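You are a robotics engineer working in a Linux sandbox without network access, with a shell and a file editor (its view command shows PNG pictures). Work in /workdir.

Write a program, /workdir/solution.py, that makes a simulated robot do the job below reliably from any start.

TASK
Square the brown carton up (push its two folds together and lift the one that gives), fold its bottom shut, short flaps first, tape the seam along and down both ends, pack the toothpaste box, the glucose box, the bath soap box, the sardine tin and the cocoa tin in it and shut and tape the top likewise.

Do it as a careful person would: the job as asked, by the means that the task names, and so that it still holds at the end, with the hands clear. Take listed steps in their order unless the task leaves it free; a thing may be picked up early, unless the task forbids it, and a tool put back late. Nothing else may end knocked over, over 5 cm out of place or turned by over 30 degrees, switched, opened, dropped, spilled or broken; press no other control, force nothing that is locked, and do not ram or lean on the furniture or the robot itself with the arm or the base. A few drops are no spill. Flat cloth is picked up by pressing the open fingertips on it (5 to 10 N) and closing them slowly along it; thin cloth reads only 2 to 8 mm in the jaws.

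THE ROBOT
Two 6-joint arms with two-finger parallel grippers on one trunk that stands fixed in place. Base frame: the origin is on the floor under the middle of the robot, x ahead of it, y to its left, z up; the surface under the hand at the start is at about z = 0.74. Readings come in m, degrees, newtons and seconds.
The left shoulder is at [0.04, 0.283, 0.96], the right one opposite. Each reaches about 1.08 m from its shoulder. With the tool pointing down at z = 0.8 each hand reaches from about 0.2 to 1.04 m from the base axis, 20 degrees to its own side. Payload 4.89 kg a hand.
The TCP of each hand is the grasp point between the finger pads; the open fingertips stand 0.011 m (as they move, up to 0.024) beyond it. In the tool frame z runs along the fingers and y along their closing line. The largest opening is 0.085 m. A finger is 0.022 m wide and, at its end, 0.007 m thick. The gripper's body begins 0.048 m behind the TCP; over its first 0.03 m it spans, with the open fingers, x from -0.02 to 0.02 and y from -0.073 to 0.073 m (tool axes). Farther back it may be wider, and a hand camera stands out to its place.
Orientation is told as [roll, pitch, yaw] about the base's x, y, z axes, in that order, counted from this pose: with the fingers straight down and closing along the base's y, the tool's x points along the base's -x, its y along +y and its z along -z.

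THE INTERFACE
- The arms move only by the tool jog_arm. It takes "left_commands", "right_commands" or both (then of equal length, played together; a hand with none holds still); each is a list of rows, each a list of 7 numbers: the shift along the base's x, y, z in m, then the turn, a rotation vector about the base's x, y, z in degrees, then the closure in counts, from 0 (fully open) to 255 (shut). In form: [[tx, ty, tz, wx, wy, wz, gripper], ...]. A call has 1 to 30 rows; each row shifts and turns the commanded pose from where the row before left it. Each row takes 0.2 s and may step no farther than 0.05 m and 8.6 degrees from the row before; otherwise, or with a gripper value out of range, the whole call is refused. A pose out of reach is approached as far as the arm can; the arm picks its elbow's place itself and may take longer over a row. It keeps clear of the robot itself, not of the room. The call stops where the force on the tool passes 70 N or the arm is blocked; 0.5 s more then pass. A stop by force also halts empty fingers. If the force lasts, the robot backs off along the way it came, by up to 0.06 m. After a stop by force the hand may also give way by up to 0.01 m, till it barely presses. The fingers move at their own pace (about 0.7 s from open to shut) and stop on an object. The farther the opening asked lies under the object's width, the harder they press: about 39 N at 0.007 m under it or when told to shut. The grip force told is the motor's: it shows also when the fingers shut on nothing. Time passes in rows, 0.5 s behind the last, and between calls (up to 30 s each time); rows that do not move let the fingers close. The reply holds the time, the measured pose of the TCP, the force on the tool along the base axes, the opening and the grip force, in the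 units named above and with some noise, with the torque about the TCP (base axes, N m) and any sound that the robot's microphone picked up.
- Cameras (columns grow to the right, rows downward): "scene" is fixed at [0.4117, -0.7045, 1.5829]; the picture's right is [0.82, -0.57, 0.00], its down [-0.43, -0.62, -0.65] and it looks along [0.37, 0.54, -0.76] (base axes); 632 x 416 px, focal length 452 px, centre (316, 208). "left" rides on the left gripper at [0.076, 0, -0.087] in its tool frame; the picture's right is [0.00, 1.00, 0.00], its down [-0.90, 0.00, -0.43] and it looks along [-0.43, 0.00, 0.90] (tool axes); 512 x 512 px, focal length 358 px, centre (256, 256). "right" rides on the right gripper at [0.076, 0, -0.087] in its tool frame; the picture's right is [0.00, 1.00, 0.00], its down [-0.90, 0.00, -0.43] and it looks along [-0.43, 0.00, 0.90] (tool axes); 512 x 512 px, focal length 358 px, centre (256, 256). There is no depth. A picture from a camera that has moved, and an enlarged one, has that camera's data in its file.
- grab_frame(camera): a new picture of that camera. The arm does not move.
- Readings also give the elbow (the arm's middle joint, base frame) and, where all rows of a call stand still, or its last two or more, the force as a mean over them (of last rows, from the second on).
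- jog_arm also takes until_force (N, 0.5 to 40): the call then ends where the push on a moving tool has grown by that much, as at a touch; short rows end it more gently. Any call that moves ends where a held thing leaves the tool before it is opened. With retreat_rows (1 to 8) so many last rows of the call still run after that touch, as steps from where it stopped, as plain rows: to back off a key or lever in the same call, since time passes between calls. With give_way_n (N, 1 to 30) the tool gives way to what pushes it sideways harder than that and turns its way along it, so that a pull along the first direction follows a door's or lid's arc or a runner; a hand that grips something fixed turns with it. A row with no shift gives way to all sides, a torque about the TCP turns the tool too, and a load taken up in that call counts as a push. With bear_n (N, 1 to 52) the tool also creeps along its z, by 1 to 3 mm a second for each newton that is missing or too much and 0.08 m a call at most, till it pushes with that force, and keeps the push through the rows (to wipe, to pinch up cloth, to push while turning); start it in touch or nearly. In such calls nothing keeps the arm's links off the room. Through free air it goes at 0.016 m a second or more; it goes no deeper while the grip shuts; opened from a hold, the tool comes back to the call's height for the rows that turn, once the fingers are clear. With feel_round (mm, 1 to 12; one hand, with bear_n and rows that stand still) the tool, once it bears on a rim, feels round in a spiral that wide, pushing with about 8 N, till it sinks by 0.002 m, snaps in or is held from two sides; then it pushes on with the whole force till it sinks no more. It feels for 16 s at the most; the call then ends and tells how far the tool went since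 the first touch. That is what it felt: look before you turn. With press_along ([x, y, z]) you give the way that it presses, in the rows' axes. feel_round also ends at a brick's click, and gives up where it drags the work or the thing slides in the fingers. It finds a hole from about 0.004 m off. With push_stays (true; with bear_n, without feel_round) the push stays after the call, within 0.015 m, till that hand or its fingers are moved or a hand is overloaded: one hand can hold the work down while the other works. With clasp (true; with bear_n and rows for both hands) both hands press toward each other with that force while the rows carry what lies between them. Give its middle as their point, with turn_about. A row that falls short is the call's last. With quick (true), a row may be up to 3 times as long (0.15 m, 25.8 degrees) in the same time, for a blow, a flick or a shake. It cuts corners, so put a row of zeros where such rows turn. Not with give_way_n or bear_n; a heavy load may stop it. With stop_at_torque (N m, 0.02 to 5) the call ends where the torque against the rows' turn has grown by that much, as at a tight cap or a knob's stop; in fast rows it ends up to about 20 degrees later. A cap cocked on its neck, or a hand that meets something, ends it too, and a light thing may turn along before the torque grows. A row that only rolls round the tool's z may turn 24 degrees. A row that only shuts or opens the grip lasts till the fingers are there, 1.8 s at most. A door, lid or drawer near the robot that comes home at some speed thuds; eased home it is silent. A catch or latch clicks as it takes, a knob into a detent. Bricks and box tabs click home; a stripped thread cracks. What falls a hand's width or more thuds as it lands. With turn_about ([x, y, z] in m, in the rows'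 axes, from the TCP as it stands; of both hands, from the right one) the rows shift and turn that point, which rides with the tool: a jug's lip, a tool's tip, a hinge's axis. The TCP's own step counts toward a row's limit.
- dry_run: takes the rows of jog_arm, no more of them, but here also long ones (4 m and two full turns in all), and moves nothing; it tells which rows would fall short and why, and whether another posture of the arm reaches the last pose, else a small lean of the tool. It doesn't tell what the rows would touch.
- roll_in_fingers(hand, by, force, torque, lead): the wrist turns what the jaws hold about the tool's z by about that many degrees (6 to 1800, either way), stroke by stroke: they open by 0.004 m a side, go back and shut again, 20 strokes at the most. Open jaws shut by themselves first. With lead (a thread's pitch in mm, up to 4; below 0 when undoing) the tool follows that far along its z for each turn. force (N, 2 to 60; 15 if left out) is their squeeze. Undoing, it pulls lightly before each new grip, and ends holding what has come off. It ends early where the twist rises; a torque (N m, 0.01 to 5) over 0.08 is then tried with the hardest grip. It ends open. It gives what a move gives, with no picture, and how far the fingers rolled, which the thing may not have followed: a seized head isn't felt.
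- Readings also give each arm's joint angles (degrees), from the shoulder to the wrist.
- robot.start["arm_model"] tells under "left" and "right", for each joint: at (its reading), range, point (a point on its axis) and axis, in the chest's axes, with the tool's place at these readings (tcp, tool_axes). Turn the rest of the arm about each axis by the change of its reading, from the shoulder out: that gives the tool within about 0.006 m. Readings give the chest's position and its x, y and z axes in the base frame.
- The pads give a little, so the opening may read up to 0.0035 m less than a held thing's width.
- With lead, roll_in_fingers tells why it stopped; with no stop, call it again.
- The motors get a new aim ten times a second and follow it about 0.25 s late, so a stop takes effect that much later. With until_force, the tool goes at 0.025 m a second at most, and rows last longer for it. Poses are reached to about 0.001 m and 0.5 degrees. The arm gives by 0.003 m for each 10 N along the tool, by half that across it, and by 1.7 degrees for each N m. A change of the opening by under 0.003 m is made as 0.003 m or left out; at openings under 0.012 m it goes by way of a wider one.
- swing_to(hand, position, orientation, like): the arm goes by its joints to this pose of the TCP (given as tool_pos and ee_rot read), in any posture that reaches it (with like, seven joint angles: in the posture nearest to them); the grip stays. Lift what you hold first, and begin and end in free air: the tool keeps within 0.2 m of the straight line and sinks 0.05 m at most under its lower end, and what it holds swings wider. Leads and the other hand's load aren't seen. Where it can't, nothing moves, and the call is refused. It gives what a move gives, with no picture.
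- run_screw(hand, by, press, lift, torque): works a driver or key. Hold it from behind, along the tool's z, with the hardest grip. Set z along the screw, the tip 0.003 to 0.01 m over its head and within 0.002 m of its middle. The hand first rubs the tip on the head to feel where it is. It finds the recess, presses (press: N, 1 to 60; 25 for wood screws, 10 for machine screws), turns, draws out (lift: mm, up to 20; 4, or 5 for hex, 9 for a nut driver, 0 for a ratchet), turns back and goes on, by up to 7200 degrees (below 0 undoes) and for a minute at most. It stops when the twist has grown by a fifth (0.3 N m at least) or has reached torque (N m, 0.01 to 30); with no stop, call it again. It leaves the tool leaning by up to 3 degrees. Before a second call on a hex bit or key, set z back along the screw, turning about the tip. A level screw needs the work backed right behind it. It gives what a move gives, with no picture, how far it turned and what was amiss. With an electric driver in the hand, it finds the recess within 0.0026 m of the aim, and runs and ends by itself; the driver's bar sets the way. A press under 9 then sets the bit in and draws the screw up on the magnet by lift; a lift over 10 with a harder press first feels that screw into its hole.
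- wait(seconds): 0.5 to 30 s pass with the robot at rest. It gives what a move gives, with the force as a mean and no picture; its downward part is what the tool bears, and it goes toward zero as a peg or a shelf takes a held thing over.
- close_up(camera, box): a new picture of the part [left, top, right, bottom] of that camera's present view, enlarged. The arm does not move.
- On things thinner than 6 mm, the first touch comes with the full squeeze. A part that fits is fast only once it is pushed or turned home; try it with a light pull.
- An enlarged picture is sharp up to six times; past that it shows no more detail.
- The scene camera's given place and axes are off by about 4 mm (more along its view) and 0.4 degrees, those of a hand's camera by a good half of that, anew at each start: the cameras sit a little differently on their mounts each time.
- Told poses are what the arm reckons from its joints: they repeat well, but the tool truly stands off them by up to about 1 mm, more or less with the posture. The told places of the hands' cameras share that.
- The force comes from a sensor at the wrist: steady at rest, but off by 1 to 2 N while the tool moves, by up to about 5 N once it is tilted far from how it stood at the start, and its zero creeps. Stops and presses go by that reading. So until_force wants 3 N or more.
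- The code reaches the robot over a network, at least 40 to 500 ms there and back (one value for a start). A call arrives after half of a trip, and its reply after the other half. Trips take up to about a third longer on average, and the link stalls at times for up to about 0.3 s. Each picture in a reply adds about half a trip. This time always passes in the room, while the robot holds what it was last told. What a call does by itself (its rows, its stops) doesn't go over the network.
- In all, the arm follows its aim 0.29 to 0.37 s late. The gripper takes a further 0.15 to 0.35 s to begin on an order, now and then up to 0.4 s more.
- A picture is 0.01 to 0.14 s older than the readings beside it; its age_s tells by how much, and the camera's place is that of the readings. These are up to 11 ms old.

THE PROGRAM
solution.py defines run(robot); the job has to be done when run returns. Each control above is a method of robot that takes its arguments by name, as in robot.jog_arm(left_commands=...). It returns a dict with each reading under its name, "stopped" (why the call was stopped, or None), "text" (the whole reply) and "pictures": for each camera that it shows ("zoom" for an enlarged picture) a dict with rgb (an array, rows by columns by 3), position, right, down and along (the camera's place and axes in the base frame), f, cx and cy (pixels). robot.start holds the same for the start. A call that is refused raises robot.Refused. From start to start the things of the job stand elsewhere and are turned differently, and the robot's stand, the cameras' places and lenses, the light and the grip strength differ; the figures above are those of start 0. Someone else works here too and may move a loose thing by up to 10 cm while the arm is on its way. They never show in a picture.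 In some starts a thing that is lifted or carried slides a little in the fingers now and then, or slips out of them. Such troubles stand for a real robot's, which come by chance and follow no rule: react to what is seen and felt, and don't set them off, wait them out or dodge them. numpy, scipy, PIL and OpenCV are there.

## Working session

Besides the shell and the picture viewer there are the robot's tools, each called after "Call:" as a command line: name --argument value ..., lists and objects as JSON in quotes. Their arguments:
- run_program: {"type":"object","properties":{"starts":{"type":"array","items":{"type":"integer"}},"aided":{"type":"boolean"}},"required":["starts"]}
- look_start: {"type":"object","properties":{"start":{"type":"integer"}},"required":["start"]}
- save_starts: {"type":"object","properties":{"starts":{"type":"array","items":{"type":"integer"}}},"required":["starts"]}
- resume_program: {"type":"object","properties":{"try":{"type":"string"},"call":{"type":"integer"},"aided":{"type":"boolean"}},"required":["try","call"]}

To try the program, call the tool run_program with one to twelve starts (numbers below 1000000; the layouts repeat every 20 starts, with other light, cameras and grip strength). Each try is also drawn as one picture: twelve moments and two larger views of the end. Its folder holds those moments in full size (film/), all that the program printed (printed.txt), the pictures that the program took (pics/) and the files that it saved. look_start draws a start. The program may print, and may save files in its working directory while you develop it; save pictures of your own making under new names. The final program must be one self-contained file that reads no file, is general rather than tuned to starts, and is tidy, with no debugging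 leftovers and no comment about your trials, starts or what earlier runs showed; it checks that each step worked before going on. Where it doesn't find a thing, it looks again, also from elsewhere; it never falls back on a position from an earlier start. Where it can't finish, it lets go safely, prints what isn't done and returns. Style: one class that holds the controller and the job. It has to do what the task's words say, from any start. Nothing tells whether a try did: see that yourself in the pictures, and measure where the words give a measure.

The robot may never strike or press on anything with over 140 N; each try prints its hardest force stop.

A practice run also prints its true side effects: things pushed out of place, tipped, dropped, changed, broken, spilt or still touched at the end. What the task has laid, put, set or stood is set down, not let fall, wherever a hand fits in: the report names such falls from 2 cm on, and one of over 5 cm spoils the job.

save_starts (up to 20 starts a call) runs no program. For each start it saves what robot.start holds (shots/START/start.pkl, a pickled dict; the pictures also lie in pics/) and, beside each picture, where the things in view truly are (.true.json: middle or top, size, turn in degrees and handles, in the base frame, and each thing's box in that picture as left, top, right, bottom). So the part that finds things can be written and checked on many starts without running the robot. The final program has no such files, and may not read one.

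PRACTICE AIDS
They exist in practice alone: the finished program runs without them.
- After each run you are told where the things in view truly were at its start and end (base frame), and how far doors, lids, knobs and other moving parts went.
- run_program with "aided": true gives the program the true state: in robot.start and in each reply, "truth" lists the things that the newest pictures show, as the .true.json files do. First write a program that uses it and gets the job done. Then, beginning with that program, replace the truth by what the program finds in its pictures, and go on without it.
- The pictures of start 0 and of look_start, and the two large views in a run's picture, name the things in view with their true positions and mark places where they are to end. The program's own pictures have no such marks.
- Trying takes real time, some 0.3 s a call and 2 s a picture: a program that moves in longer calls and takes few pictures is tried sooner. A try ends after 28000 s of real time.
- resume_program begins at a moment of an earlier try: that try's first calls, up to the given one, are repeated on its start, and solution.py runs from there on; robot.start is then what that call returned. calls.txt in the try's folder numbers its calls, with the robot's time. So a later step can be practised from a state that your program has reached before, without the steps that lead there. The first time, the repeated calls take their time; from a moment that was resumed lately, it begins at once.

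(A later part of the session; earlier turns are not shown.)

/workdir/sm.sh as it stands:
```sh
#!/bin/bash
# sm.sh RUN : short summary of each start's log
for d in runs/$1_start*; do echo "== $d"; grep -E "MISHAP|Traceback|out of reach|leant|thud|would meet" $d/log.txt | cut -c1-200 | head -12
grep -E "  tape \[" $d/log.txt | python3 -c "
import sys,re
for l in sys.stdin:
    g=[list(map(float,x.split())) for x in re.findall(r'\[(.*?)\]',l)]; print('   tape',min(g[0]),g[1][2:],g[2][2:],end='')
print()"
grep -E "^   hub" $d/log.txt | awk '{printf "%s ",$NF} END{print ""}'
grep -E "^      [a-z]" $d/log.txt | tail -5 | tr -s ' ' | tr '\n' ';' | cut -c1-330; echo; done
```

Call:
run_program --starts '[100,120,128,131,112,113,114,115,116,117,118,119]' --aided true

```text
start 100: the program ran to its end; ended at 901 s after 408 calls; force stops 0; side effects: none; picture: runs/047_start100/film.png
truly, at the start (base frame, m): toothpaste box middle [0.631, 0.265, 0.757], turned -163.0 degrees; brown carton inside top [0.751, -0.195, 0.828], turned -94.0 degrees; glucose box middle [0.604, 0.146, 0.76], turned 138.0 degrees; bath soap box middle [0.756, 0.022, 0.756], turned 104.0 degrees; sardine tin middle [0.952, 0.068, 0.753], turned 103.0 degrees; cocoa tin middle [0.582, -0.067, 0.762], turned -87.0 degrees; brown carton back bottom flap middle [0.69, -0.361, 0.752], turned to 0.0 degrees (shut 90.0, open 0.0); brown carton right bottom flap middle [0.691, -0.396, 0.745], turned to -0.0 degrees (shut 90.0, open 0.0); brown carton back wall middle [0.784, -0.368, 0.752], turned to 178.0 degrees (shut 90.0, open 0.0); brown carton front bottom flap middle [0.702, -0.192, 0.742], turned to 0.0 degrees (shut 90.0, open 0.0); brown carton left bottom flap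 middle [0.708, -0.157, 0.749], turned to 0.0 degrees (shut 90.0, open 0.0); brown carton left wall middle [0.798, -0.163, 0.749], turned to 2.0 degrees (shut 90.0, open 0.0); brown carton back top flap middle [0.877, -0.374, 0.752], turned to 0.0 degrees (shut 90.0, open 0.0)
truly, at the end (base frame, m): brown carton middle [0.726, -0.115, 0.792], turned -67.0 degrees
truly, parts that move: brown carton back bottom flap turns from 90 (shut) to 0 (open) degrees: 0 at the start, -0.3 to 90.3 on the way, 90 at the end; brown carton right bottom flap turns from 90 (shut) to 0 (open) degrees: -0 at the start, -0 to 94 on the way, 89.7 at the end; brown carton back wall turns from 90 (shut) to 0 (open) degrees: 178 at the start, 45 to 178 on the way, 90.3 at the end; brown carton front bottom flap turns from 90 (shut) to 0 (open) degrees: 0 at the start, -0.1 to 90.3 on the way, 90 at the end; brown carton left bottom flap turns from 90 (shut) to 0 (open) degrees: 0 at the start, 0 to 93.9 on the way, 89.7 at the end; brown carton left wall turns from 90 (shut) to 0 (open) degrees: 2 at the start, 2 to 135 on the way, 89.7 at the end; brown carton back top flap turns from 90 (shut) to 0 (open) degrees: 0 at the start, -0.1 to 90.3 on the way, 90 at the end; brown carton left top flap turns from 90 (shut) to 0 (open) degrees: 0 at the start, 0 to 91.9 on the way, 89.9 at the end
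Mishap: the tape gun has slid in the fingers
The carton is packed and taped.

start 120: the program ran to its end; ended at 791 s after 419 calls; force stops 0; side effects: none; picture: runs/047_start120/film.png
truly, at the start (base frame, m): brown carton middle [0.796, -0.198, 0.742], turned -94.0 degrees; toothpaste box middle [0.631, 0.265, 0.757], turned -163.0 degrees; brown carton inside top [0.751, -0.195, 0.828], turned -94.0 degrees; glucose box middle [0.604, 0.147, 0.76], turned 138.0 degrees; bath soap box middle [0.756, 0.022, 0.756], turned 104.0 degrees; sardine tin middle [0.952, 0.068, 0.753], turned 103.0 degrees; cocoa tin middle [0.582, -0.067, 0.762], turned -87.0 degrees; brown carton back bottom flap middle [0.69, -0.361, 0.752], turned to 0.0 degrees (shut 90.0, open 0.0); brown carton right bottom flap middle [0.692, -0.396, 0.745], turned to -0.0 degrees (shut 90.0, open 0.0); brown carton back wall middle [0.784, -0.367, 0.752], turned to 178.0 degrees (shut 90.0, open 0.0); brown carton right wall middle [0.781, -0.403, 0.745], turned to 2.0 degrees (shut 90.0, open 0.0); brown carton front bottom flap middle [0.702, -0.191, 0.742], turned to 0.0 degrees (shut 90.0, open 0.0); brown carton left bottom flap middle [0.708, -0.157, 0.749], turned to 0.0 degrees (shut 90.0, open 0.0); brown carton right top flap middle [0.871, -0.409, 0.745], turned to -0.0 degrees (shut 90.0, open 0.0); brown carton back top flap middle [0.877, -0.374, 0.752], turned to 0.0 degrees (shut 90.0, open 0.0); brown carton left wall middle [0.798, -0.163, 0.749], turned to 2.0 degrees (shut 90.0, open 0.0)
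truly, at the end (base frame, m): brown carton middle [0.719, -0.118, 0.792], turned -65.0 degrees
truly, parts that move: brown carton back bottom flap turns from 90 (shut) to 0 (open) degrees: 0 at the start, 0 to 90.3 on the way, 90 at the end; brown carton right bottom flap turns from 90 (shut) to 0 (open) degrees: -0 at the start, -0 to 92.9 on the way, 89.7 at the end; brown carton back wall turns from 90 (shut) to 0 (open) degrees: 178 at the start, 45 to 178 on the way, 90.3 at the end; brown carton right wall turns from 90 (shut) to 0 (open) degrees: 2 at the start, 2 to 135 on the way, 89.7 at the end; brown carton front bottom flap turns from 90 (shut) to 0 (open) degrees: 0 at the start, -0.1 to 90.3 on the way, 90 at the end; brown carton left bottom flap turns from 90 (shut) to 0 (open) degrees: 0 at the start, 0 to 94.2 on the way, 89.7 at the end; brown carton right top flap turns from 90 (shut) to 0 (open) degrees: -0 at the start, -0 to 91.4 on the way, 89.9 at the end; brown carton back top flap turns from 90 (shut) to 0 (open) degrees: 0 at the start, 0 to 90.3 on the way, 90.1 at the end
Mishap: stopped in row 23 (right hand): the held thing left the tool; the commanded pose is now the measured one
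The carton is packed and taped.

start 128: the program ran to its end; ended at 708 s after 374 calls; force stops 0; side effects: none; picture: runs/047_start128/film.png
truly, at the start (base frame, m): brown carton middle [0.779, -0.161, 0.742], turned -77.0 degrees; toothpaste box middle [0.887, 0.098, 0.757], turned 68.0 degrees; brown carton inside top [0.735, -0.171, 0.828], turned -77.0 degrees; glucose box middle [0.657, 0.17, 0.76], turned -101.0 degrees; bath soap box middle [0.677, 0.035, 0.756], turned 152.0 degrees; sardine tin middle [0.781, 0.222, 0.753], turned 75.0 degrees; cocoa tin middle [0.792, 0.116, 0.762], turned -1.0 degrees; brown carton back bottom flap middle [0.725, -0.348, 0.752], turned to 0.0 degrees (shut 90.0, open 0.0); brown carton back wall middle [0.817, -0.327, 0.752], turned to 178.0 degrees (shut 90.0, open 0.0); red tape gun middle [0.729, -0.546, 0.769], turned 26.0 degrees; brown carton front bottom flap middle [0.687, -0.182, 0.742], turned to 0.0 degrees (shut 90.0, open 0.0); brown carton left bottom flap middle [0.683, -0.147, 0.749], turned to 0.0 degrees (shut 90.0, open 0.0); brown carton back top flap middle [0.908, -0.306, 0.752], turned to 0.0 degrees (shut 90.0, open 0.0); brown carton left wall middle [0.771, -0.127, 0.749], turned to 2.0 degrees (shut 90.0, open 0.0); brown carton front top flap middle [0.87, -0.14, 0.742], turned to 0.0 degrees (shut 90.0, open 0.0); brown carton left top flap middle [0.858, -0.107, 0.749], turned to 0.0 degrees (shut 90.0, open 0.0)
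truly, at the end (base frame, m): brown carton middle [0.725, -0.118, 0.792], turned -67.0 degrees; red tape gun middle [0.733, -0.547, 0.769], turned 27.0 degrees
truly, parts that move: brown carton back bottom flap turns from 90 (shut) to 0 (open) degrees: 0 at the start, 0 to 90.3 on the way, 90 at the end; brown carton back wall turns from 90 (shut) to 0 (open) degrees: 178 at the start, 45 to 178 on the way, 90.4 at the end; brown carton front bottom flap turns from 90 (shut) to 0 (open) degrees: 0 at the start, 0 to 90.3 on the way, 90 at the end; brown carton left bottom flap turns from 90 (shut) to 0 (open) degrees: 0 at the start, 0 to 94.8 on the way, 89.7 at the end; brown carton back top flap turns from 90 (shut) to 0 (open) degrees: 0 at the start, -0.2 to 90.3 on the way, 90.1 at the end; brown carton left wall turns from 90 (shut) to 0 (open) degrees: 2 at the start, 2 to 135 on the way, 89.6 at the end; brown carton front top flap turns from 90 (shut) to 0 (open) degrees: 0 at the start, -0.1 to 90.3 on the way, 90.2 at the end; brown carton left top flap turns from 90 (shut) to 0 (open) degrees: 0 at the start, 0 to 92.6 on the way, 89.9 at the end
Mishap: the hand met something at the toothpaste box
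The carton is packed and taped.

start 131: the program ran to its end; ended at 811 s after 358 calls; force stops 0; side effects: none; picture: runs/047_start131/film.png
truly, at the start (base frame, m): brown carton middle [0.71, -0.165, 0.742], turned -90.0 degrees; toothpaste box middle [0.853, 0.16, 0.757], turned 56.0 degrees; brown carton inside top [0.665, -0.165, 0.828], turned -90.0 degrees; glucose box middle [0.783, 0.013, 0.76], turned 159.0 degrees; bath soap box middle [0.719, 0.203, 0.756], turned 50.0 degrees; sardine tin middle [0.577, 0.168, 0.753], turned -64.0 degrees; cocoa tin middle [0.614, 0.013, 0.762], turned -102.0 degrees; brown carton back wall middle [0.71, -0.335, 0.752], turned to 178.0 degrees (shut 90.0, open 0.0); brown carton right wall middle [0.71, -0.371, 0.745], turned to 2.0 degrees (shut 90.0, open 0.0); brown carton back bottom flap middle [0.616, -0.335, 0.752], turned to 0.0 degrees (shut 90.0, open 0.0); brown carton right bottom flap middle [0.62, -0.37, 0.745], turned to -0.0 degrees (shut 90.0, open 0.0); brown carton right top flap middle [0.8, -0.37, 0.745], turned to -0.0 degrees (shut 90.0, open 0.0); brown carton back top flap middle [0.804, -0.335, 0.752], turned to 0.0 degrees (shut 90.0, open 0.0); red tape gun middle [0.724, -0.601, 0.769], turned 10.0 degrees; brown carton front bottom flap middle [0.616, -0.165, 0.742], turned to 0.0 degrees (shut 90.0, open 0.0); brown carton left wall middle [0.71, -0.13, 0.749], turned to 2.0 degrees (shut 90.0, open 0.0)
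truly, at the end (base frame, m): brown carton middle [0.723, -0.115, 0.792], turned -66.0 degrees; red tape gun middle [0.726, -0.597, 0.769], turned 11.0 degrees
truly, parts that move: brown carton back wall turns from 90 (shut) to 0 (open) degrees: 178 at the start, 45 to 178 on the way, 90.1 at the end; brown carton right wall turns from 90 (shut) to 0 (open) degrees: 2 at the start, 2 to 135 on the way, 89.9 at the end; brown carton back bottom flap turns from 90 (shut) to 0 (open) degrees: 0 at the start, 0 to 90.3 on the way, 90 at the end; brown carton right bottom flap turns from 90 (shut) to 0 (open) degrees: -0 at the start, -0 to 92.2 on the way, 89.7 at the end; brown carton right top flap turns from 90 (shut) to 0 (open) degrees: -0 at the start, -0 to 92 on the way, 89.9 at the end; brown carton back top flap turns from 90 (shut) to 0 (open) degrees: 0 at the start, 0 to 90.3 on the way, 90 at the end; brown carton front bottom flap turns from 90 (shut) to 0 (open) degrees: 0 at the start, 0 to 90.3 on the way, 90 at the end; brown carton left wall turns from 90 (shut) to 0 (open) degrees: 2 at the start, 2 to 135 on the way, 89.9 at the end
The carton is packed and taped.

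start 112: the program ran to its end; ended at 651 s after 365 calls; force stops 0; side effects: none; picture: runs/047_start112/film.png
truly, at the start (base frame, m): brown carton middle [0.594, -0.177, 0.742], turned -81.0 degrees; toothpaste box middle [0.828, 0.147, 0.757], turned -158.0 degrees; brown carton inside top [0.55, -0.184, 0.828], turned -81.0 degrees; glucose box middle [0.759, 0.035, 0.76], turned 94.0 degrees; bath soap box middle [0.634, 0.037, 0.756], turned 17.0 degrees; sardine tin middle [0.7, 0.229, 0.753], turned -88.0 degrees; cocoa tin middle [0.533, 0.123, 0.762], turned -16.0 degrees; brown carton back top flap middle [0.713, -0.33, 0.752], turned to 0.0 degrees (shut 90.0, open 0.0); brown carton back wall middle [0.621, -0.345, 0.752], turned to 178.0 degrees (shut 90.0, open 0.0); brown carton back bottom flap middle [0.528, -0.36, 0.752], turned to 0.0 degrees (shut 90.0, open 0.0); brown carton front top flap middle [0.687, -0.162, 0.742], turned to 0.0 degrees (shut 90.0, open 0.0); brown carton right bottom flap middle [0.537, -0.394, 0.745], turned to -0.0 degrees (shut 90.0, open 0.0); brown carton left top flap middle [0.678, -0.128, 0.749], turned to 0.0 degrees (shut 90.0, open 0.0); brown carton left wall middle [0.589, -0.142, 0.749], turned to 2.0 degrees (shut 90.0, open 0.0); red tape gun middle [0.707, -0.544, 0.769], turned 6.0 degrees; brown carton front bottom flap middle [0.501, -0.192, 0.742], turned to 0.0 degrees (shut 90.0, open 0.0)
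truly, at the end (base frame, m): brown carton middle [0.672, -0.183, 0.792], turned -70.0 degrees; red tape gun middle [0.711, -0.538, 0.769], turned 7.0 degrees; brown carton right top flap middle [0.616, -0.287, 0.839], turned to 89.9 degrees (shut 90.0, open 0.0); brown carton right wall middle [0.631, -0.327, 0.792], turned to 89.8 degrees (shut 90.0, open 0.0)
truly, parts that move: brown carton back top flap turns from 90 (shut) to 0 (open) degrees: 0 at the start, 0 to 90.3 on the way, 90.1 at the end; brown carton back wall turns from 90 (shut) to 0 (open) degrees: 178 at the start, 45 to 178 on the way, 90.2 at the end; brown carton back bottom flap turns from 90 (shut) to 0 (open) degrees: 0 at the start, -0.6 to 90.3 on the way, 90 at the end; brown carton front top flap turns from 90 (shut) to 0 (open) degrees: 0 at the start, -0.1 to 90.3 on the way, 90.2 at the end; brown carton right bottom flap turns from 90 (shut) to 0 (open) degrees: -0 at the start, -0 to 92.8 on the way, 89.7 at the end; brown carton left top flap turns from 90 (shut) to 0 (open) degrees: 0 at the start, 0 to 92.7 on the way, 89.9 at the end; brown carton left wall turns from 90 (shut) to 0 (open) degrees: 2 at the start, 2 to 135 on the way, 89.8 at the end; brown carton front bottom flap turns from 90 (shut) to 0 (open) degrees: 0 at the start, -0.4 to 90.3 on the way, 90 at the end
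Mishap: the sardine tin is not properly in the fingers
The carton is packed and taped.

start 113: the program ran to its end; ended at 675 s after 319 calls; force stops 0; side effects: none; picture: runs/047_start113/film.png
truly, at the start (base frame, m): brown carton middle [0.637, -0.11, 0.742], turned -113.0 degrees; toothpaste box middle [0.553, 0.226, 0.757], turned 7.0 degrees; brown carton inside top [0.596, -0.093, 0.828], turned -113.0 degrees; glucose box middle [0.702, 0.121, 0.76], turned -7.0 degrees; bath soap box middle [0.562, 0.132, 0.756], turned -106.0 degrees; sardine tin middle [0.653, 0.352, 0.753], turned 105.0 degrees; cocoa tin middle [0.476, 0.029, 0.762], turned 4.0 degrees; brown carton back bottom flap middle [0.483, -0.229, 0.752], turned to 0.0 degrees (shut 90.0, open 0.0); brown carton back wall middle [0.569, -0.266, 0.752], turned to 178.0 degrees (shut 90.0, open 0.0); brown carton front bottom flap middle [0.55, -0.073, 0.742], turned to 0.0 degrees (shut 90.0, open 0.0); brown carton left bottom flap middle [0.568, -0.042, 0.749], turned to 0.0 degrees (shut 90.0, open 0.0); brown carton left wall middle [0.65, -0.078, 0.749], turned to 2.0 degrees (shut 90.0, open 0.0); brown carton back top flap middle [0.655, -0.304, 0.752], turned to 0.0 degrees (shut 90.0, open 0.0); brown carton front top flap middle [0.723, -0.148, 0.742], turned to 0.0 degrees (shut 90.0, open 0.0); brown carton left top flap middle [0.733, -0.114, 0.749], turned to 0.0 degrees (shut 90.0, open 0.0); red tape gun middle [0.604, -0.503, 0.769], turned 0.0 degrees
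truly, at the end (base frame, m): brown carton middle [0.655, -0.183, 0.792], turned -70.0 degrees; red tape gun middle [0.607, -0.504, 0.769], turned 0.0 degrees; brown carton right wall middle [0.615, -0.328, 0.792], turned to 89.6 degrees (shut 90.0, open 0.0)
truly, parts that move: brown carton back bottom flap turns from 90 (shut) to 0 (open) degrees: 0 at the start, 0 to 90.3 on the way, 90 at the end; brown carton back wall turns from 90 (shut) to 0 (open) degrees: 178 at the start, 45 to 178 on the way, 90.4 at the end; brown carton front bottom flap turns from 90 (shut) to 0 (open) degrees: 0 at the start, 0 to 90.3 on the way, 90 at the end; brown carton left bottom flap turns from 90 (shut) to 0 (open) degrees: 0 at the start, 0 to 95.9 on the way, 89.7 at the end; brown carton left wall turns from 90 (shut) to 0 (open) degrees: 2 at the start, 2 to 135 on the way, 89.6 at the end; brown carton back top flap turns from 90 (shut) to 0 (open) degrees: 0 at the start, -0.3 to 90.3 on the way, 90.1 at the end; brown carton front top flap turns from 90 (shut) to 0 (open) degrees: 0 at the start, -0.4 to 90.3 on the way, 90.2 at the end; brown carton left top flap turns from 90 (shut) to 0 (open) degrees: 0 at the start, 0 to 94.7 on the way, 89.9 at the end
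The carton is packed and taped.

start 114: the program ran to its end; ended at 643 s after 314 calls; force stops 0; side effects: none; picture: runs/047_start114/film.png
truly, at the start (base frame, m): brown carton middle [0.584, -0.165, 0.742], turned -103.0 degrees; toothpaste box middle [0.846, 0.114, 0.757], turned -51.0 degrees; brown carton inside top [0.54, -0.155, 0.828], turned -103.0 degrees; glucose box middle [0.664, 0.054, 0.76], turned -87.0 degrees; bath soap box middle [0.566, 0.109, 0.756], turned 87.0 degrees; sardine tin middle [0.654, 0.213, 0.753], turned -69.0 degrees; cocoa tin middle [0.446, 0.07, 0.762], turned 60.0 degrees; brown carton back top flap middle [0.638, -0.351, 0.752], turned to 0.0 degrees (shut 90.0, open 0.0); brown carton back wall middle [0.547, -0.331, 0.752], turned to 178.0 degrees (shut 90.0, open 0.0); brown carton front top flap middle [0.675, -0.185, 0.742], turned to 0.0 degrees (shut 90.0, open 0.0); brown carton left top flap middle [0.679, -0.15, 0.749], turned to 0.0 degrees (shut 90.0, open 0.0); brown carton back bottom flap middle [0.455, -0.31, 0.752], turned to 0.0 degrees (shut 90.0, open 0.0); brown carton left wall middle [0.591, -0.131, 0.749], turned to 2.0 degrees (shut 90.0, open 0.0); brown carton front bottom flap middle [0.492, -0.144, 0.742], turned to 0.0 degrees (shut 90.0, open 0.0); carton leaflet middle [0.921, -0.243, 0.873], turned -81.0 degrees; brown carton left bottom flap middle [0.504, -0.111, 0.749], turned to 0.0 degrees (shut 90.0, open 0.0)
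truly, at the end (base frame, m): brown carton middle [0.642, -0.201, 0.792], turned -71.0 degrees; brown carton right top flap middle [0.587, -0.304, 0.839], turned to 89.9 degrees (shut 90.0, open 0.0); brown carton right wall middle [0.601, -0.345, 0.792], turned to 89.7 degrees (shut 90.0, open 0.0); red tape gun middle [0.74, -0.626, 0.769], turned 34.0 degrees; brown carton back top flap middle [0.52, -0.245, 0.843], turned to 90.1 degrees (shut 90.0, open 0.0)
truly, parts that move: brown carton back top flap turns from 90 (shut) to 0 (open) degrees: 0 at the start, 0 to 90.3 on the way, 90.1 at the end; brown carton back wall turns from 90 (shut) to 0 (open) degrees: 178 at the start, 45 to 178 on the way, 90.3 at the end; brown carton front top flap turns from 90 (shut) to 0 (open) degrees: 0 at the start, -0.3 to 90.3 on the way, 90.2 at the end; brown carton left top flap turns from 90 (shut) to 0 (open) degrees: 0 at the start, 0 to 91.6 on the way, 89.9 at the end; brown carton back bottom flap turns from 90 (shut) to 0 (open) degrees: 0 at the start, 0 to 90.3 on the way, 90 at the end; brown carton left wall turns from 90 (shut) to 0 (open) degrees: 2 at the start, 2 to 135 on the way, 89.7 at the end; brown carton front bottom flap turns from 90 (shut) to 0 (open) degrees: 0 at the start, -0.3 to 90.3 on the way, 90 at the end; brown carton left bottom flap turns from 90 (shut) to 0 (open) degrees: 0 at the start, 0 to 94.2 on the way, 89.7 at the end
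The carton is packed and taped.

start 115: the program ran to its end; ended at 853 s after 420 calls; force stops 0; side effects: none; picture: runs/047_start115/film.png
truly, at the start (base frame, m): brown carton middle [0.677, -0.285, 0.742], turned -107.0 degrees; toothpaste box middle [0.88, -0.057, 0.757], turned -133.0 degrees; brown carton inside top [0.634, -0.272, 0.828], turned -107.0 degrees; glucose box middle [0.714, -0.01, 0.76], turned 178.0 degrees; bath soap box middle [0.68, 0.129, 0.756], turned 145.0 degrees; sardine tin middle [0.529, 0.026, 0.753], turned -101.0 degrees; cocoa tin middle [0.504, -0.086, 0.762], turned 95.0 degrees; brown carton back wall middle [0.628, -0.448, 0.752], turned to 178.0 degrees (shut 90.0, open 0.0); brown carton back top flap middle [0.717, -0.475, 0.752], turned to 0.0 degrees (shut 90.0, open 0.0); brown carton back bottom flap middle [0.538, -0.421, 0.752], turned to 0.0 degrees (shut 90.0, open 0.0); brown carton left wall middle [0.687, -0.252, 0.749], turned to 2.0 degrees (shut 90.0, open 0.0); brown carton front top flap middle [0.766, -0.312, 0.742], turned to 0.0 degrees (shut 90.0, open 0.0); brown carton left top flap middle [0.773, -0.277, 0.749], turned to 0.0 degrees (shut 90.0, open 0.0); brown carton front bottom flap middle [0.587, -0.258, 0.742], turned to 0.0 degrees (shut 90.0, open 0.0); brown carton left bottom flap middle [0.6, -0.226, 0.749], turned to 0.0 degrees (shut 90.0, open 0.0); red tape gun middle [0.674, -0.701, 0.769], turned 10.0 degrees
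truly, at the end (base frame, m): brown carton middle [0.673, -0.172, 0.792], turned -71.0 degrees; red tape gun middle [0.678, -0.696, 0.769], turned 11.0 degrees
truly, parts that move: brown carton back wall turns from 90 (shut) to 0 (open) degrees: 178 at the start, 45 to 178 on the way, 90.3 at the end; brown carton back top flap turns from 90 (shut) to 0 (open) degrees: 0 at the start, 0 to 90.3 on the way, 90.1 at the end; brown carton back bottom flap turns from 90 (shut) to 0 (open) degrees: 0 at the start, -0.2 to 90.3 on the way, 90 at the end; brown carton left wall turns from 90 (shut) to 0 (open) degrees: 2 at the start, 2 to 135 on the way, 89.7 at the end; brown carton front top flap turns from 90 (shut) to 0 (open) degrees: 0 at the start, -0.2 to 90.3 on the way, 90.2 at the end; brown carton left top flap turns from 90 (shut) to 0 (open) degrees: 0 at the start, 0 to 91 on the way, 89.9 at the end; brown carton front bottom flap turns from 90 (shut) to 0 (open) degrees: 0 at the start, 0 to 90.3 on the way, 90 at the end; brown carton left bottom flap turns from 90 (shut) to 0 (open) degrees: 0 at the start, 0 to 94.6 on the way, 89.7 at the end
Mishap: the tape gun has slid in the fingers
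Mishap: stopped in row 8 (right hand): the held thing left the tool; the commanded pose is now the measured one
Mishap: stopped in row 6 (left hand): the held thing left the tool; the commanded pose is now the measured one
The carton is packed and taped.

start 116: the program ran to its end; ended at 774 s after 366 calls; force stops 0; side effects: none; picture: runs/047_start116/film.png
truly, at the start (base frame, m): brown carton middle [0.514, -0.087, 0.742], turned -90.0 degrees; toothpaste box middle [0.758, 0.179, 0.757], turned 50.0 degrees; brown carton inside top [0.47, -0.087, 0.828], turned -90.0 degrees; glucose box middle [0.612, 0.161, 0.76], turned 138.0 degrees; bath soap box middle [0.483, 0.36, 0.756], turned 28.0 degrees; sardine tin middle [0.62, 0.312, 0.753], turned -60.0 degrees; cocoa tin middle [0.497, 0.132, 0.762], turned -100.0 degrees; brown carton back wall middle [0.515, -0.257, 0.752], turned to 178.0 degrees (shut 90.0, open 0.0); brown carton back top flap middle [0.609, -0.256, 0.752], turned to 0.0 degrees (shut 90.0, open 0.0); brown carton back bottom flap middle [0.421, -0.258, 0.752], turned to 0.0 degrees (shut 90.0, open 0.0); brown carton left wall middle [0.514, -0.052, 0.749], turned to 2.0 degrees (shut 90.0, open 0.0); brown carton front top flap middle [0.608, -0.086, 0.742], turned to 0.0 degrees (shut 90.0, open 0.0); brown carton front bottom flap middle [0.42, -0.088, 0.742], turned to 0.0 degrees (shut 90.0, open 0.0); brown carton left top flap middle [0.604, -0.051, 0.749], turned to 0.0 degrees (shut 90.0, open 0.0); brown carton left bottom flap middle [0.424, -0.053, 0.749], turned to 0.0 degrees (shut 90.0, open 0.0); red tape gun middle [0.617, -0.514, 0.769], turned -2.0 degrees
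truly, at the end (base frame, m): brown carton middle [0.659, -0.181, 0.792], turned -71.0 degrees; red tape gun middle [0.618, -0.515, 0.769], turned -2.0 degrees; brown carton right wall middle [0.615, -0.325, 0.792], turned to 89.7 degrees (shut 90.0, open 0.0)
truly, parts that move: brown carton back wall turns from 90 (shut) to 0 (open) degrees: 178 at the start, 45 to 178 on the way, 90.3 at the end; brown carton back top flap turns from 90 (shut) to 0 (open) degrees: 0 at the start, -0.6 to 90.3 on the way, 90.1 at the end; brown carton back bottom flap turns from 90 (shut) to 0 (open) degrees: 0 at the start, -0.2 to 90.3 on the way, 90 at the end; brown carton left wall turns from 90 (shut) to 0 (open) degrees: 2 at the start, 2 to 135 on the way, 89.7 at the end; brown carton front top flap turns from 90 (shut) to 0 (open) degrees: 0 at the start, -0.6 to 90.3 on the way, 90.2 at the end; brown carton front bottom flap turns from 90 (shut) to 0 (open) degrees: 0 at the start, -0.3 to 90.3 on the way, 90 at the end; brown carton left top flap turns from 90 (shut) to 0 (open) degrees: 0 at the start, 0 to 91.8 on the way, 89.9 at the end; brown carton left bottom flap turns from 90 (shut) to 0 (open) degrees: 0 at the start, 0 to 94.9 on the way, 89.7 at the end
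Mishap: stopped in row 4 (left hand): the held thing left the tool; the commanded pose is now the measured one
Mishap: stopped in row 4 (left hand): the held thing left the tool; the commanded pose is now the measured one
Mishap: stopped in row 22 (right hand): the held thing left the tool; the commanded pose is now the measured one
The carton is packed and taped.

start 117: the program ran to its end; ended at 656 s after 336 calls; force stops 0; side effects: none; picture: runs/047_start117/film.png
truly, at the start (base frame, m): toothpaste box middle [0.756, 0.055, 0.757], turned -70.0 degrees; brown carton inside top [0.539, -0.086, 0.828], turned -91.0 degrees; glucose box middle [0.579, 0.28, 0.76], turned -14.0 degrees; bath soap box middle [0.445, 0.214, 0.756], turned -70.0 degrees; sardine tin middle [0.61, 0.103, 0.753], turned 35.0 degrees; cocoa tin middle [0.456, 0.091, 0.762], turned -26.0 degrees; brown carton back wall middle [0.581, -0.257, 0.752], turned to 178.0 degrees (shut 90.0, open 0.0); brown carton back top flap middle [0.675, -0.259, 0.752], turned to 0.0 degrees (shut 90.0, open 0.0); brown carton left wall middle [0.585, -0.052, 0.749], turned to 2.0 degrees (shut 90.0, open 0.0); brown carton front top flap middle [0.678, -0.089, 0.742], turned to 0.0 degrees (shut 90.0, open 0.0); brown carton left top flap middle [0.674, -0.054, 0.749], turned to 0.0 degrees (shut 90.0, open 0.0); brown carton right wall middle [0.581, -0.292, 0.745], turned to 2.0 degrees (shut 90.0, open 0.0); brown carton back bottom flap middle [0.487, -0.255, 0.752], turned to 0.0 degrees (shut 90.0, open 0.0); brown carton front bottom flap middle [0.49, -0.086, 0.742], turned to 0.0 degrees (shut 90.0, open 0.0); brown carton right top flap middle [0.67, -0.294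, 0.745], turned to -0.0 degrees (shut 90.0, open 0.0); brown carton left bottom flap middle [0.495, -0.051, 0.749], turned to 0.0 degrees (shut 90.0, open 0.0)
truly, at the end (base frame, m): brown carton middle [0.657, -0.181, 0.792], turned -69.0 degrees; red tape gun middle [0.595, -0.548, 0.769], turned 4.0 degrees; brown carton right top flap middle [0.604, -0.285, 0.839], turned to 89.9 degrees (shut 90.0, open 0.0); brown carton right wall middle [0.619, -0.326, 0.792], turned to 90.1 degrees (shut 90.0, open 0.0)
truly, parts that move: brown carton back wall turns from 90 (shut) to 0 (open) degrees: 178 at the start, 45 to 178 on the way, 89.9 at the end; brown carton back top flap turns from 90 (shut) to 0 (open) degrees: 0 at the start, 0 to 90.3 on the way, 90.1 at the end; brown carton left wall turns from 90 (shut) to 0 (open) degrees: 2 at the start, 2 to 135 on the way, 90.1 at the end; brown carton front top flap turns from 90 (shut) to 0 (open) degrees: 0 at the start, -0.5 to 90.3 on the way, 90.2 at the end; brown carton left top flap turns from 90 (shut) to 0 (open) degrees: 0 at the start, 0 to 92.6 on the way, 89.9 at the end; brown carton right wall turns from 90 (shut) to 0 (open) degrees: 2 at the start, 2 to 135 on the way, 90.1 at the end; brown carton back bottom flap turns from 90 (shut) to 0 (open) degrees: 0 at the start, 0 to 90.3 on the way, 90 at the end; brown carton front bottom flap turns from 90 (shut) to 0 (open) degrees: 0 at the start, -0.1 to 90.3 on the way, 90 at the end
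The carton is packed and taped.

start 118: the program ran to its end; ended at 910 s after 428 calls; force stops 0; side effects: none; picture: runs/047_start118/film.png
truly, at the start (base frame, m): toothpaste box middle [0.902, 0.033, 0.757], turned -9.0 degrees; brown carton inside top [0.744, -0.201, 0.828], turned -102.0 degrees; glucose box middle [0.73, -0.035, 0.76], turned -177.0 degrees; bath soap box middle [0.735, 0.127, 0.756], turned -163.0 degrees; sardine tin middle [0.582, 0.089, 0.753], turned -92.0 degrees; cocoa tin middle [0.613, -0.067, 0.762], turned 124.0 degrees; brown carton back bottom flap middle [0.66, -0.357, 0.752], turned to 0.0 degrees (shut 90.0, open 0.0); brown carton right bottom flap middle [0.656, -0.392, 0.745], turned to -0.0 degrees (shut 90.0, open 0.0); brown carton back wall middle [0.752, -0.377, 0.752], turned to 178.0 degrees (shut 90.0, open 0.0); brown carton right wall middle [0.744, -0.411, 0.745], turned to 2.0 degrees (shut 90.0, open 0.0); brown carton front bottom flap middle [0.696, -0.191, 0.742], turned to 0.0 degrees (shut 90.0, open 0.0); brown carton left bottom flap middle [0.707, -0.157, 0.749], turned to 0.0 degrees (shut 90.0, open 0.0); brown carton back top flap middle [0.843, -0.396, 0.752], turned to 0.0 degrees (shut 90.0, open 0.0); brown carton right top flap middle [0.832, -0.43, 0.745], turned to -0.0 degrees (shut 90.0, open 0.0); brown carton left wall middle [0.795, -0.176, 0.749], turned to 2.0 degrees (shut 90.0, open 0.0); brown carton front top flap middle [0.879, -0.23, 0.742], turned to 0.0 degrees (shut 90.0, open 0.0)
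truly, at the end (base frame, m): brown carton middle [0.676, -0.174, 0.792], turned -72.0 degrees; red tape gun middle [0.695, -0.674, 0.769], turned 1.0 degrees
truly, parts that move: brown carton back bottom flap turns from 90 (shut) to 0 (open) degrees: 0 at the start, 0 to 90.3 on the way, 90 at the end; brown carton right bottom flap turns from 90 (shut) to 0 (open) degrees: -0 at the start, -0 to 93.3 on the way, 89.7 at the end; brown carton back wall turns from 90 (shut) to 0 (open) degrees: 178 at the start, 45 to 178 on the way, 90.4 at the end; brown carton right wall turns from 90 (shut) to 0 (open) degrees: 2 at the start, 2 to 135 on the way, 89.6 at the end; brown carton front bottom flap turns from 90 (shut) to 0 (open) degrees: 0 at the start, -0.2 to 90.3 on the way, 90 at the end; brown carton left bottom flap turns from 90 (shut) to 0 (open) degrees: 0 at the start, 0 to 93.6 on the way, 89.7 at the end; brown carton back top flap turns from 90 (shut) to 0 (open) degrees: 0 at the start, -0.8 to 90.3 on the way, 90.1 at the end; brown carton right top flap turns from 90 (shut) to 0 (open) degrees: -0 at the start, -0 to 91.5 on the way, 89.9 at the end
Mishap: the cocoa tin is not properly in the fingers
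Mishap: stopped in row 4 (left hand): the held thing left the tool; the commanded pose is now the measured one
The carton is packed and taped.

start 119: the program ran to its end; ended at 629 s after 344 calls; force stops 0; side effects: none; picture: runs/047_start119/film.png
truly, at the start (base frame, m): brown carton middle [0.627, -0.155, 0.742], turned -101.0 degrees; toothpaste box middle [0.745, 0.253, 0.757], turned -29.0 degrees; brown carton inside top [0.583, -0.147, 0.828], turned -101.0 degrees; glucose box middle [0.713, 0.083, 0.76], turned -165.0 degrees; bath soap box middle [0.502, 0.134, 0.756], turned -65.0 degrees; sardine tin middle [0.589, 0.147, 0.753], turned -92.0 degrees; cocoa tin middle [0.436, 0.028, 0.762], turned -102.0 degrees; brown carton back top flap middle [0.687, -0.34, 0.752], turned to 0.0 degrees (shut 90.0, open 0.0); brown carton back wall middle [0.595, -0.322, 0.752], turned to 178.0 degrees (shut 90.0, open 0.0); brown carton front top flap middle [0.719, -0.173, 0.742], turned to 0.0 degrees (shut 90.0, open 0.0); brown carton left top flap middle [0.722, -0.137, 0.749], turned to 0.0 degrees (shut 90.0, open 0.0); brown carton left wall middle [0.634, -0.12, 0.749], turned to 2.0 degrees (shut 90.0, open 0.0); carton leaflet middle [0.898, -0.114, 0.873], turned -91.0 degrees; brown carton back bottom flap middle [0.503, -0.304, 0.752], turned to 0.0 degrees (shut 90.0, open 0.0); brown carton front bottom flap middle [0.535, -0.137, 0.742], turned to 0.0 degrees (shut 90.0, open 0.0); brown carton left bottom flap middle [0.545, -0.104, 0.749], turned to 0.0 degrees (shut 90.0, open 0.0)
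truly, at the end (base frame, m): brown carton middle [0.657, -0.182, 0.792], turned -70.0 degrees; red tape gun middle [0.676, -0.571, 0.769], turned 20.0 degrees; brown carton right wall middle [0.616, -0.327, 0.792], turned to 89.6 degrees (shut 90.0, open 0.0)
truly, parts that move: brown carton back top flap turns from 90 (shut) to 0 (open) degrees: 0 at the start, -0.1 to 90.3 on the way, 90.1 at the end; brown carton back wall turns from 90 (shut) to 0 (open) degrees: 178 at the start, 45 to 178 on the way, 90.4 at the end; brown carton front top flap turns from 90 (shut) to 0 (open) degrees: 0 at the start, -0.7 to 90.3 on the way, 90.2 at the end; brown carton left top flap turns from 90 (shut) to 0 (open) degrees: 0 at the start, 0 to 93.8 on the way, 89.9 at the end; brown carton left wall turns from 90 (shut) to 0 (open) degrees: 2 at the start, 2 to 135 on the way, 89.6 at the end; brown carton back bottom flap turns from 90 (shut) to 0 (open) degrees: 0 at the start, -0.3 to 90.3 on the way, 90 at the end; brown carton front bottom flap turns from 90 (shut) to 0 (open) degrees: 0 at the start, 0 to 90.3 on the way, 90 at the end; brown carton left bottom flap turns from 90 (shut) to 0 (open) degrees: 0 at the start, 0 to 94.6 on the way, 89.7 at the end
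The carton is packed and taped.
```

```bash
cd /workdir; cp -r src src_v8; ./sm.sh 047 | cut -c1-250 | grep -v "^ toothpaste" | grep -v '^$'; ./sm.sh 047 | grep "^ toothpaste" | sed -E 's/ -?[0-9]+\.[0-9]+(e-[0-9]+)?//g' | cut -c1-200
```

```text
== runs/047_start100
   MISHAP RuntimeError('the tape gun has slid in the fingers')
   tape 0.66 [0.6, 0.6] [0.74, 0.68]   tape 0.65 [0.7, 0.71] [0.5, 0.48]
0.0 0.0 3.0 0.0 0.0 4.5 0.0 0.0 2.5 
== runs/047_start112
   MISHAP RuntimeError('the sardine tin is not properly in the fingers')
   tape 0.59 [0.59, 0.59] [0.68, 0.69]   tape 0.58 [0.65, 0.66] [0.61, 0.59]
0.0 0.0 0.3 0.0 0.0 0.3 
== runs/047_start113
   tape 0.54 [0.27, 0.3] [0.72, 0.68]   tape 0.53 [0.69, 0.69] [0.54, 0.52]
0.0 0.0 0.1 0.0 0.0 1.1 
== runs/047_start114
   tape 0.53 [0.6, 0.6] [0.69, 0.67]   tape 0.52 [0.63, 0.65] [0.58, 0.56]
0.0 0.0 -1.0 0.0 0.0 -0.4 
== runs/047_start115
   MISHAP RuntimeError('the tape gun has slid in the fingers')
   MISHAP RuntimeError('stopped in row 8 (right hand): the held thing left the tool; the commanded pose is now the measured one')
   MISHAP RuntimeError('stopped in row 6 (left hand): the held thing left the tool; the commanded pose is now the measured one')
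   tape 0.63 [0.51, 0.49] [0.7, 0.69]   tape 0.61 [0.61, 0.58] [0.63, 0.6]
0.0 0.0 0.0 0.0 0.0 0.1 0.0 0.0 0.2 
== runs/047_start116
166 [325] put_in:1326 L(714,34,988) F(-0.4,-1.0,0.3) w29 STOP row 4 (left hand): the held thing left the tool; the commanded p ## heard: thud C(657,-180,792)y20t90 lbf=90
   MISHAP RuntimeError('stopped in row 4 (left hand): the held thing left the tool; the commanded pose is now the measured one')
   MISHAP RuntimeError('stopped in row 4 (left hand): the held thing left the tool; the commanded pose is now the measured one')
   MISHAP RuntimeError('stopped in row 22 (right hand): the held thing left the tool; the commanded pose is now the measured one')
   tape 0.51 [0.66, 0.7] [0.65, 0.65]   tape 0.44 [0.64, 0.66] [0.56, 0.54]
0.0 0.0 0.9 0.0 0.0 0.1 0.0 0.0 
== runs/047_start117
   tape 0.53 [0.7, 0.66] [0.54, 0.51]   tape 0.48 [0.64, 0.64] [0.55, 0.55]
0.0 0.0 -0.7 0.0 0.0 -1.0 
== runs/047_start118
   MISHAP RuntimeError('the cocoa tin is not properly in the fingers')
   MISHAP RuntimeError('stopped in row 4 (left hand): the held thing left the tool; the commanded pose is now the measured one')
   tape 0.6 [0.59, 0.58] [0.7, 0.7]   tape 0.57 [0.53, 0.54] [0.61, 0.59]
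0.0 0.0 0.3 0.0 0.0 -0.2 
== runs/047_start119
   tape 0.48 [0.56, 0.56] [0.7, 0.67]   tape 0.48 [0.68, 0.68] [0.58, 0.54]
0.0 0.0 -1.2 0.0 0.0 -0.3 
== runs/047_start120
   MISHAP RuntimeError('stopped in row 23 (right hand): the held thing left the tool; the commanded pose is now the measured one')
   tape 0.61 [0.46, 0.5] [0.65, 0.61]   tape 0.61 [0.64, 0.66] [0.51, 0.47]
0.0 0.0 -1.0 0.0 0.0 -0.8 0.0 0.0 
== runs/047_start128
   MISHAP RuntimeError('the hand met something at the toothpaste box')
   tape 0.64 [0.57, 0.57] [0.72, 0.67]   tape 0.64 [0.65, 0.68] [0.53, 0.46]
0.0 0.0 -1.0 0.0 0.0 0.3 
== runs/047_start131
   tape 0.52 [0.53, 0.55] [0.6, 0.58]   tape 0.64 [0.64, 0.68] [0.45, 0.43]
0.0 0.0 -2.0 0.0 0.0 -1.8 
 toothpaste box (2,-25,23) 7; glucose box (21,46,27) 0; bath soap box (23,-21,56) 7; sardine tin (22,47,60) 0; cocoa tin (1,-87,29) 0;
 toothpaste box (-1,-24,23) 7; glucose box (20,45,27) 0; bath soap box (20,-20,56) 7; sardine tin (20,47,60) 0; cocoa tin (-0,-85,29) 0;
 toothpaste box (1,-25,23) 7; glucose box (23,46,27) 0; bath soap box (23,-22,56) 7; sardine tin (23,47,60) 0; cocoa tin (0,-85,29) 0;
 toothpaste box (0,-24,23) 6; glucose box (22,45,27) 0; bath soap box (22,-21,56) 6; sardine tin (20,47,60) 0; cocoa tin (0,-85,29) 0;
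 toothpaste box (1,-25,23) 6; glucose box (21,46,27) 0; bath soap box (22,-22,56) 6; sardine tin (22,46,60) 0; cocoa tin (-1,-84,29) 0;
 toothpaste box (2,-24,23) 7; glucose box (22,47,27) 0; bath soap box (24,-21,56) 7; sardine tin (25,48,60) 0; cocoa tin (1,-88,29) 0;
 toothpaste box (-1,-24,23) 6; glucose box (19,45,27) 0; bath soap box (20,-21,56) 6; sardine tin (21,47,61) 0; cocoa tin (-1,-84,29) 0;
 toothpaste box (0,-25,23) 6; glucose box (19,46,27) 0; bath soap box (21,-20,56) 6; sardine tin (21,46,60) 0; cocoa tin (1,-85,29) 0;
 toothpaste box (-2,-25,23) 7; glucose box (20,45,27) 0; bath soap box (18,-21,56) 7; sardine tin (19,46,60) 0; cocoa tin (0,-84,29) 0;
 toothpaste box (-2,-25,23) 7; glucose box (18,46,27) 0; bath soap box (20,-21,56) 7; sardine tin (20,46,60) 0; cocoa tin (1,-83,29) 0;
 toothpaste box (0,-24,23) 6; glucose box (21,45,27) 0; bath soap box (19,-21,56) 6; sardine tin (20,47,60) 0; cocoa tin (0,-85,29) 0;
 toothpaste box (-1,-24,23) 7; glucose box (22,46,27) 0; bath soap box (23,-20,56) 7; sardine tin (22,46,60) 0; cocoa tin (1,-86,29) 0;
```

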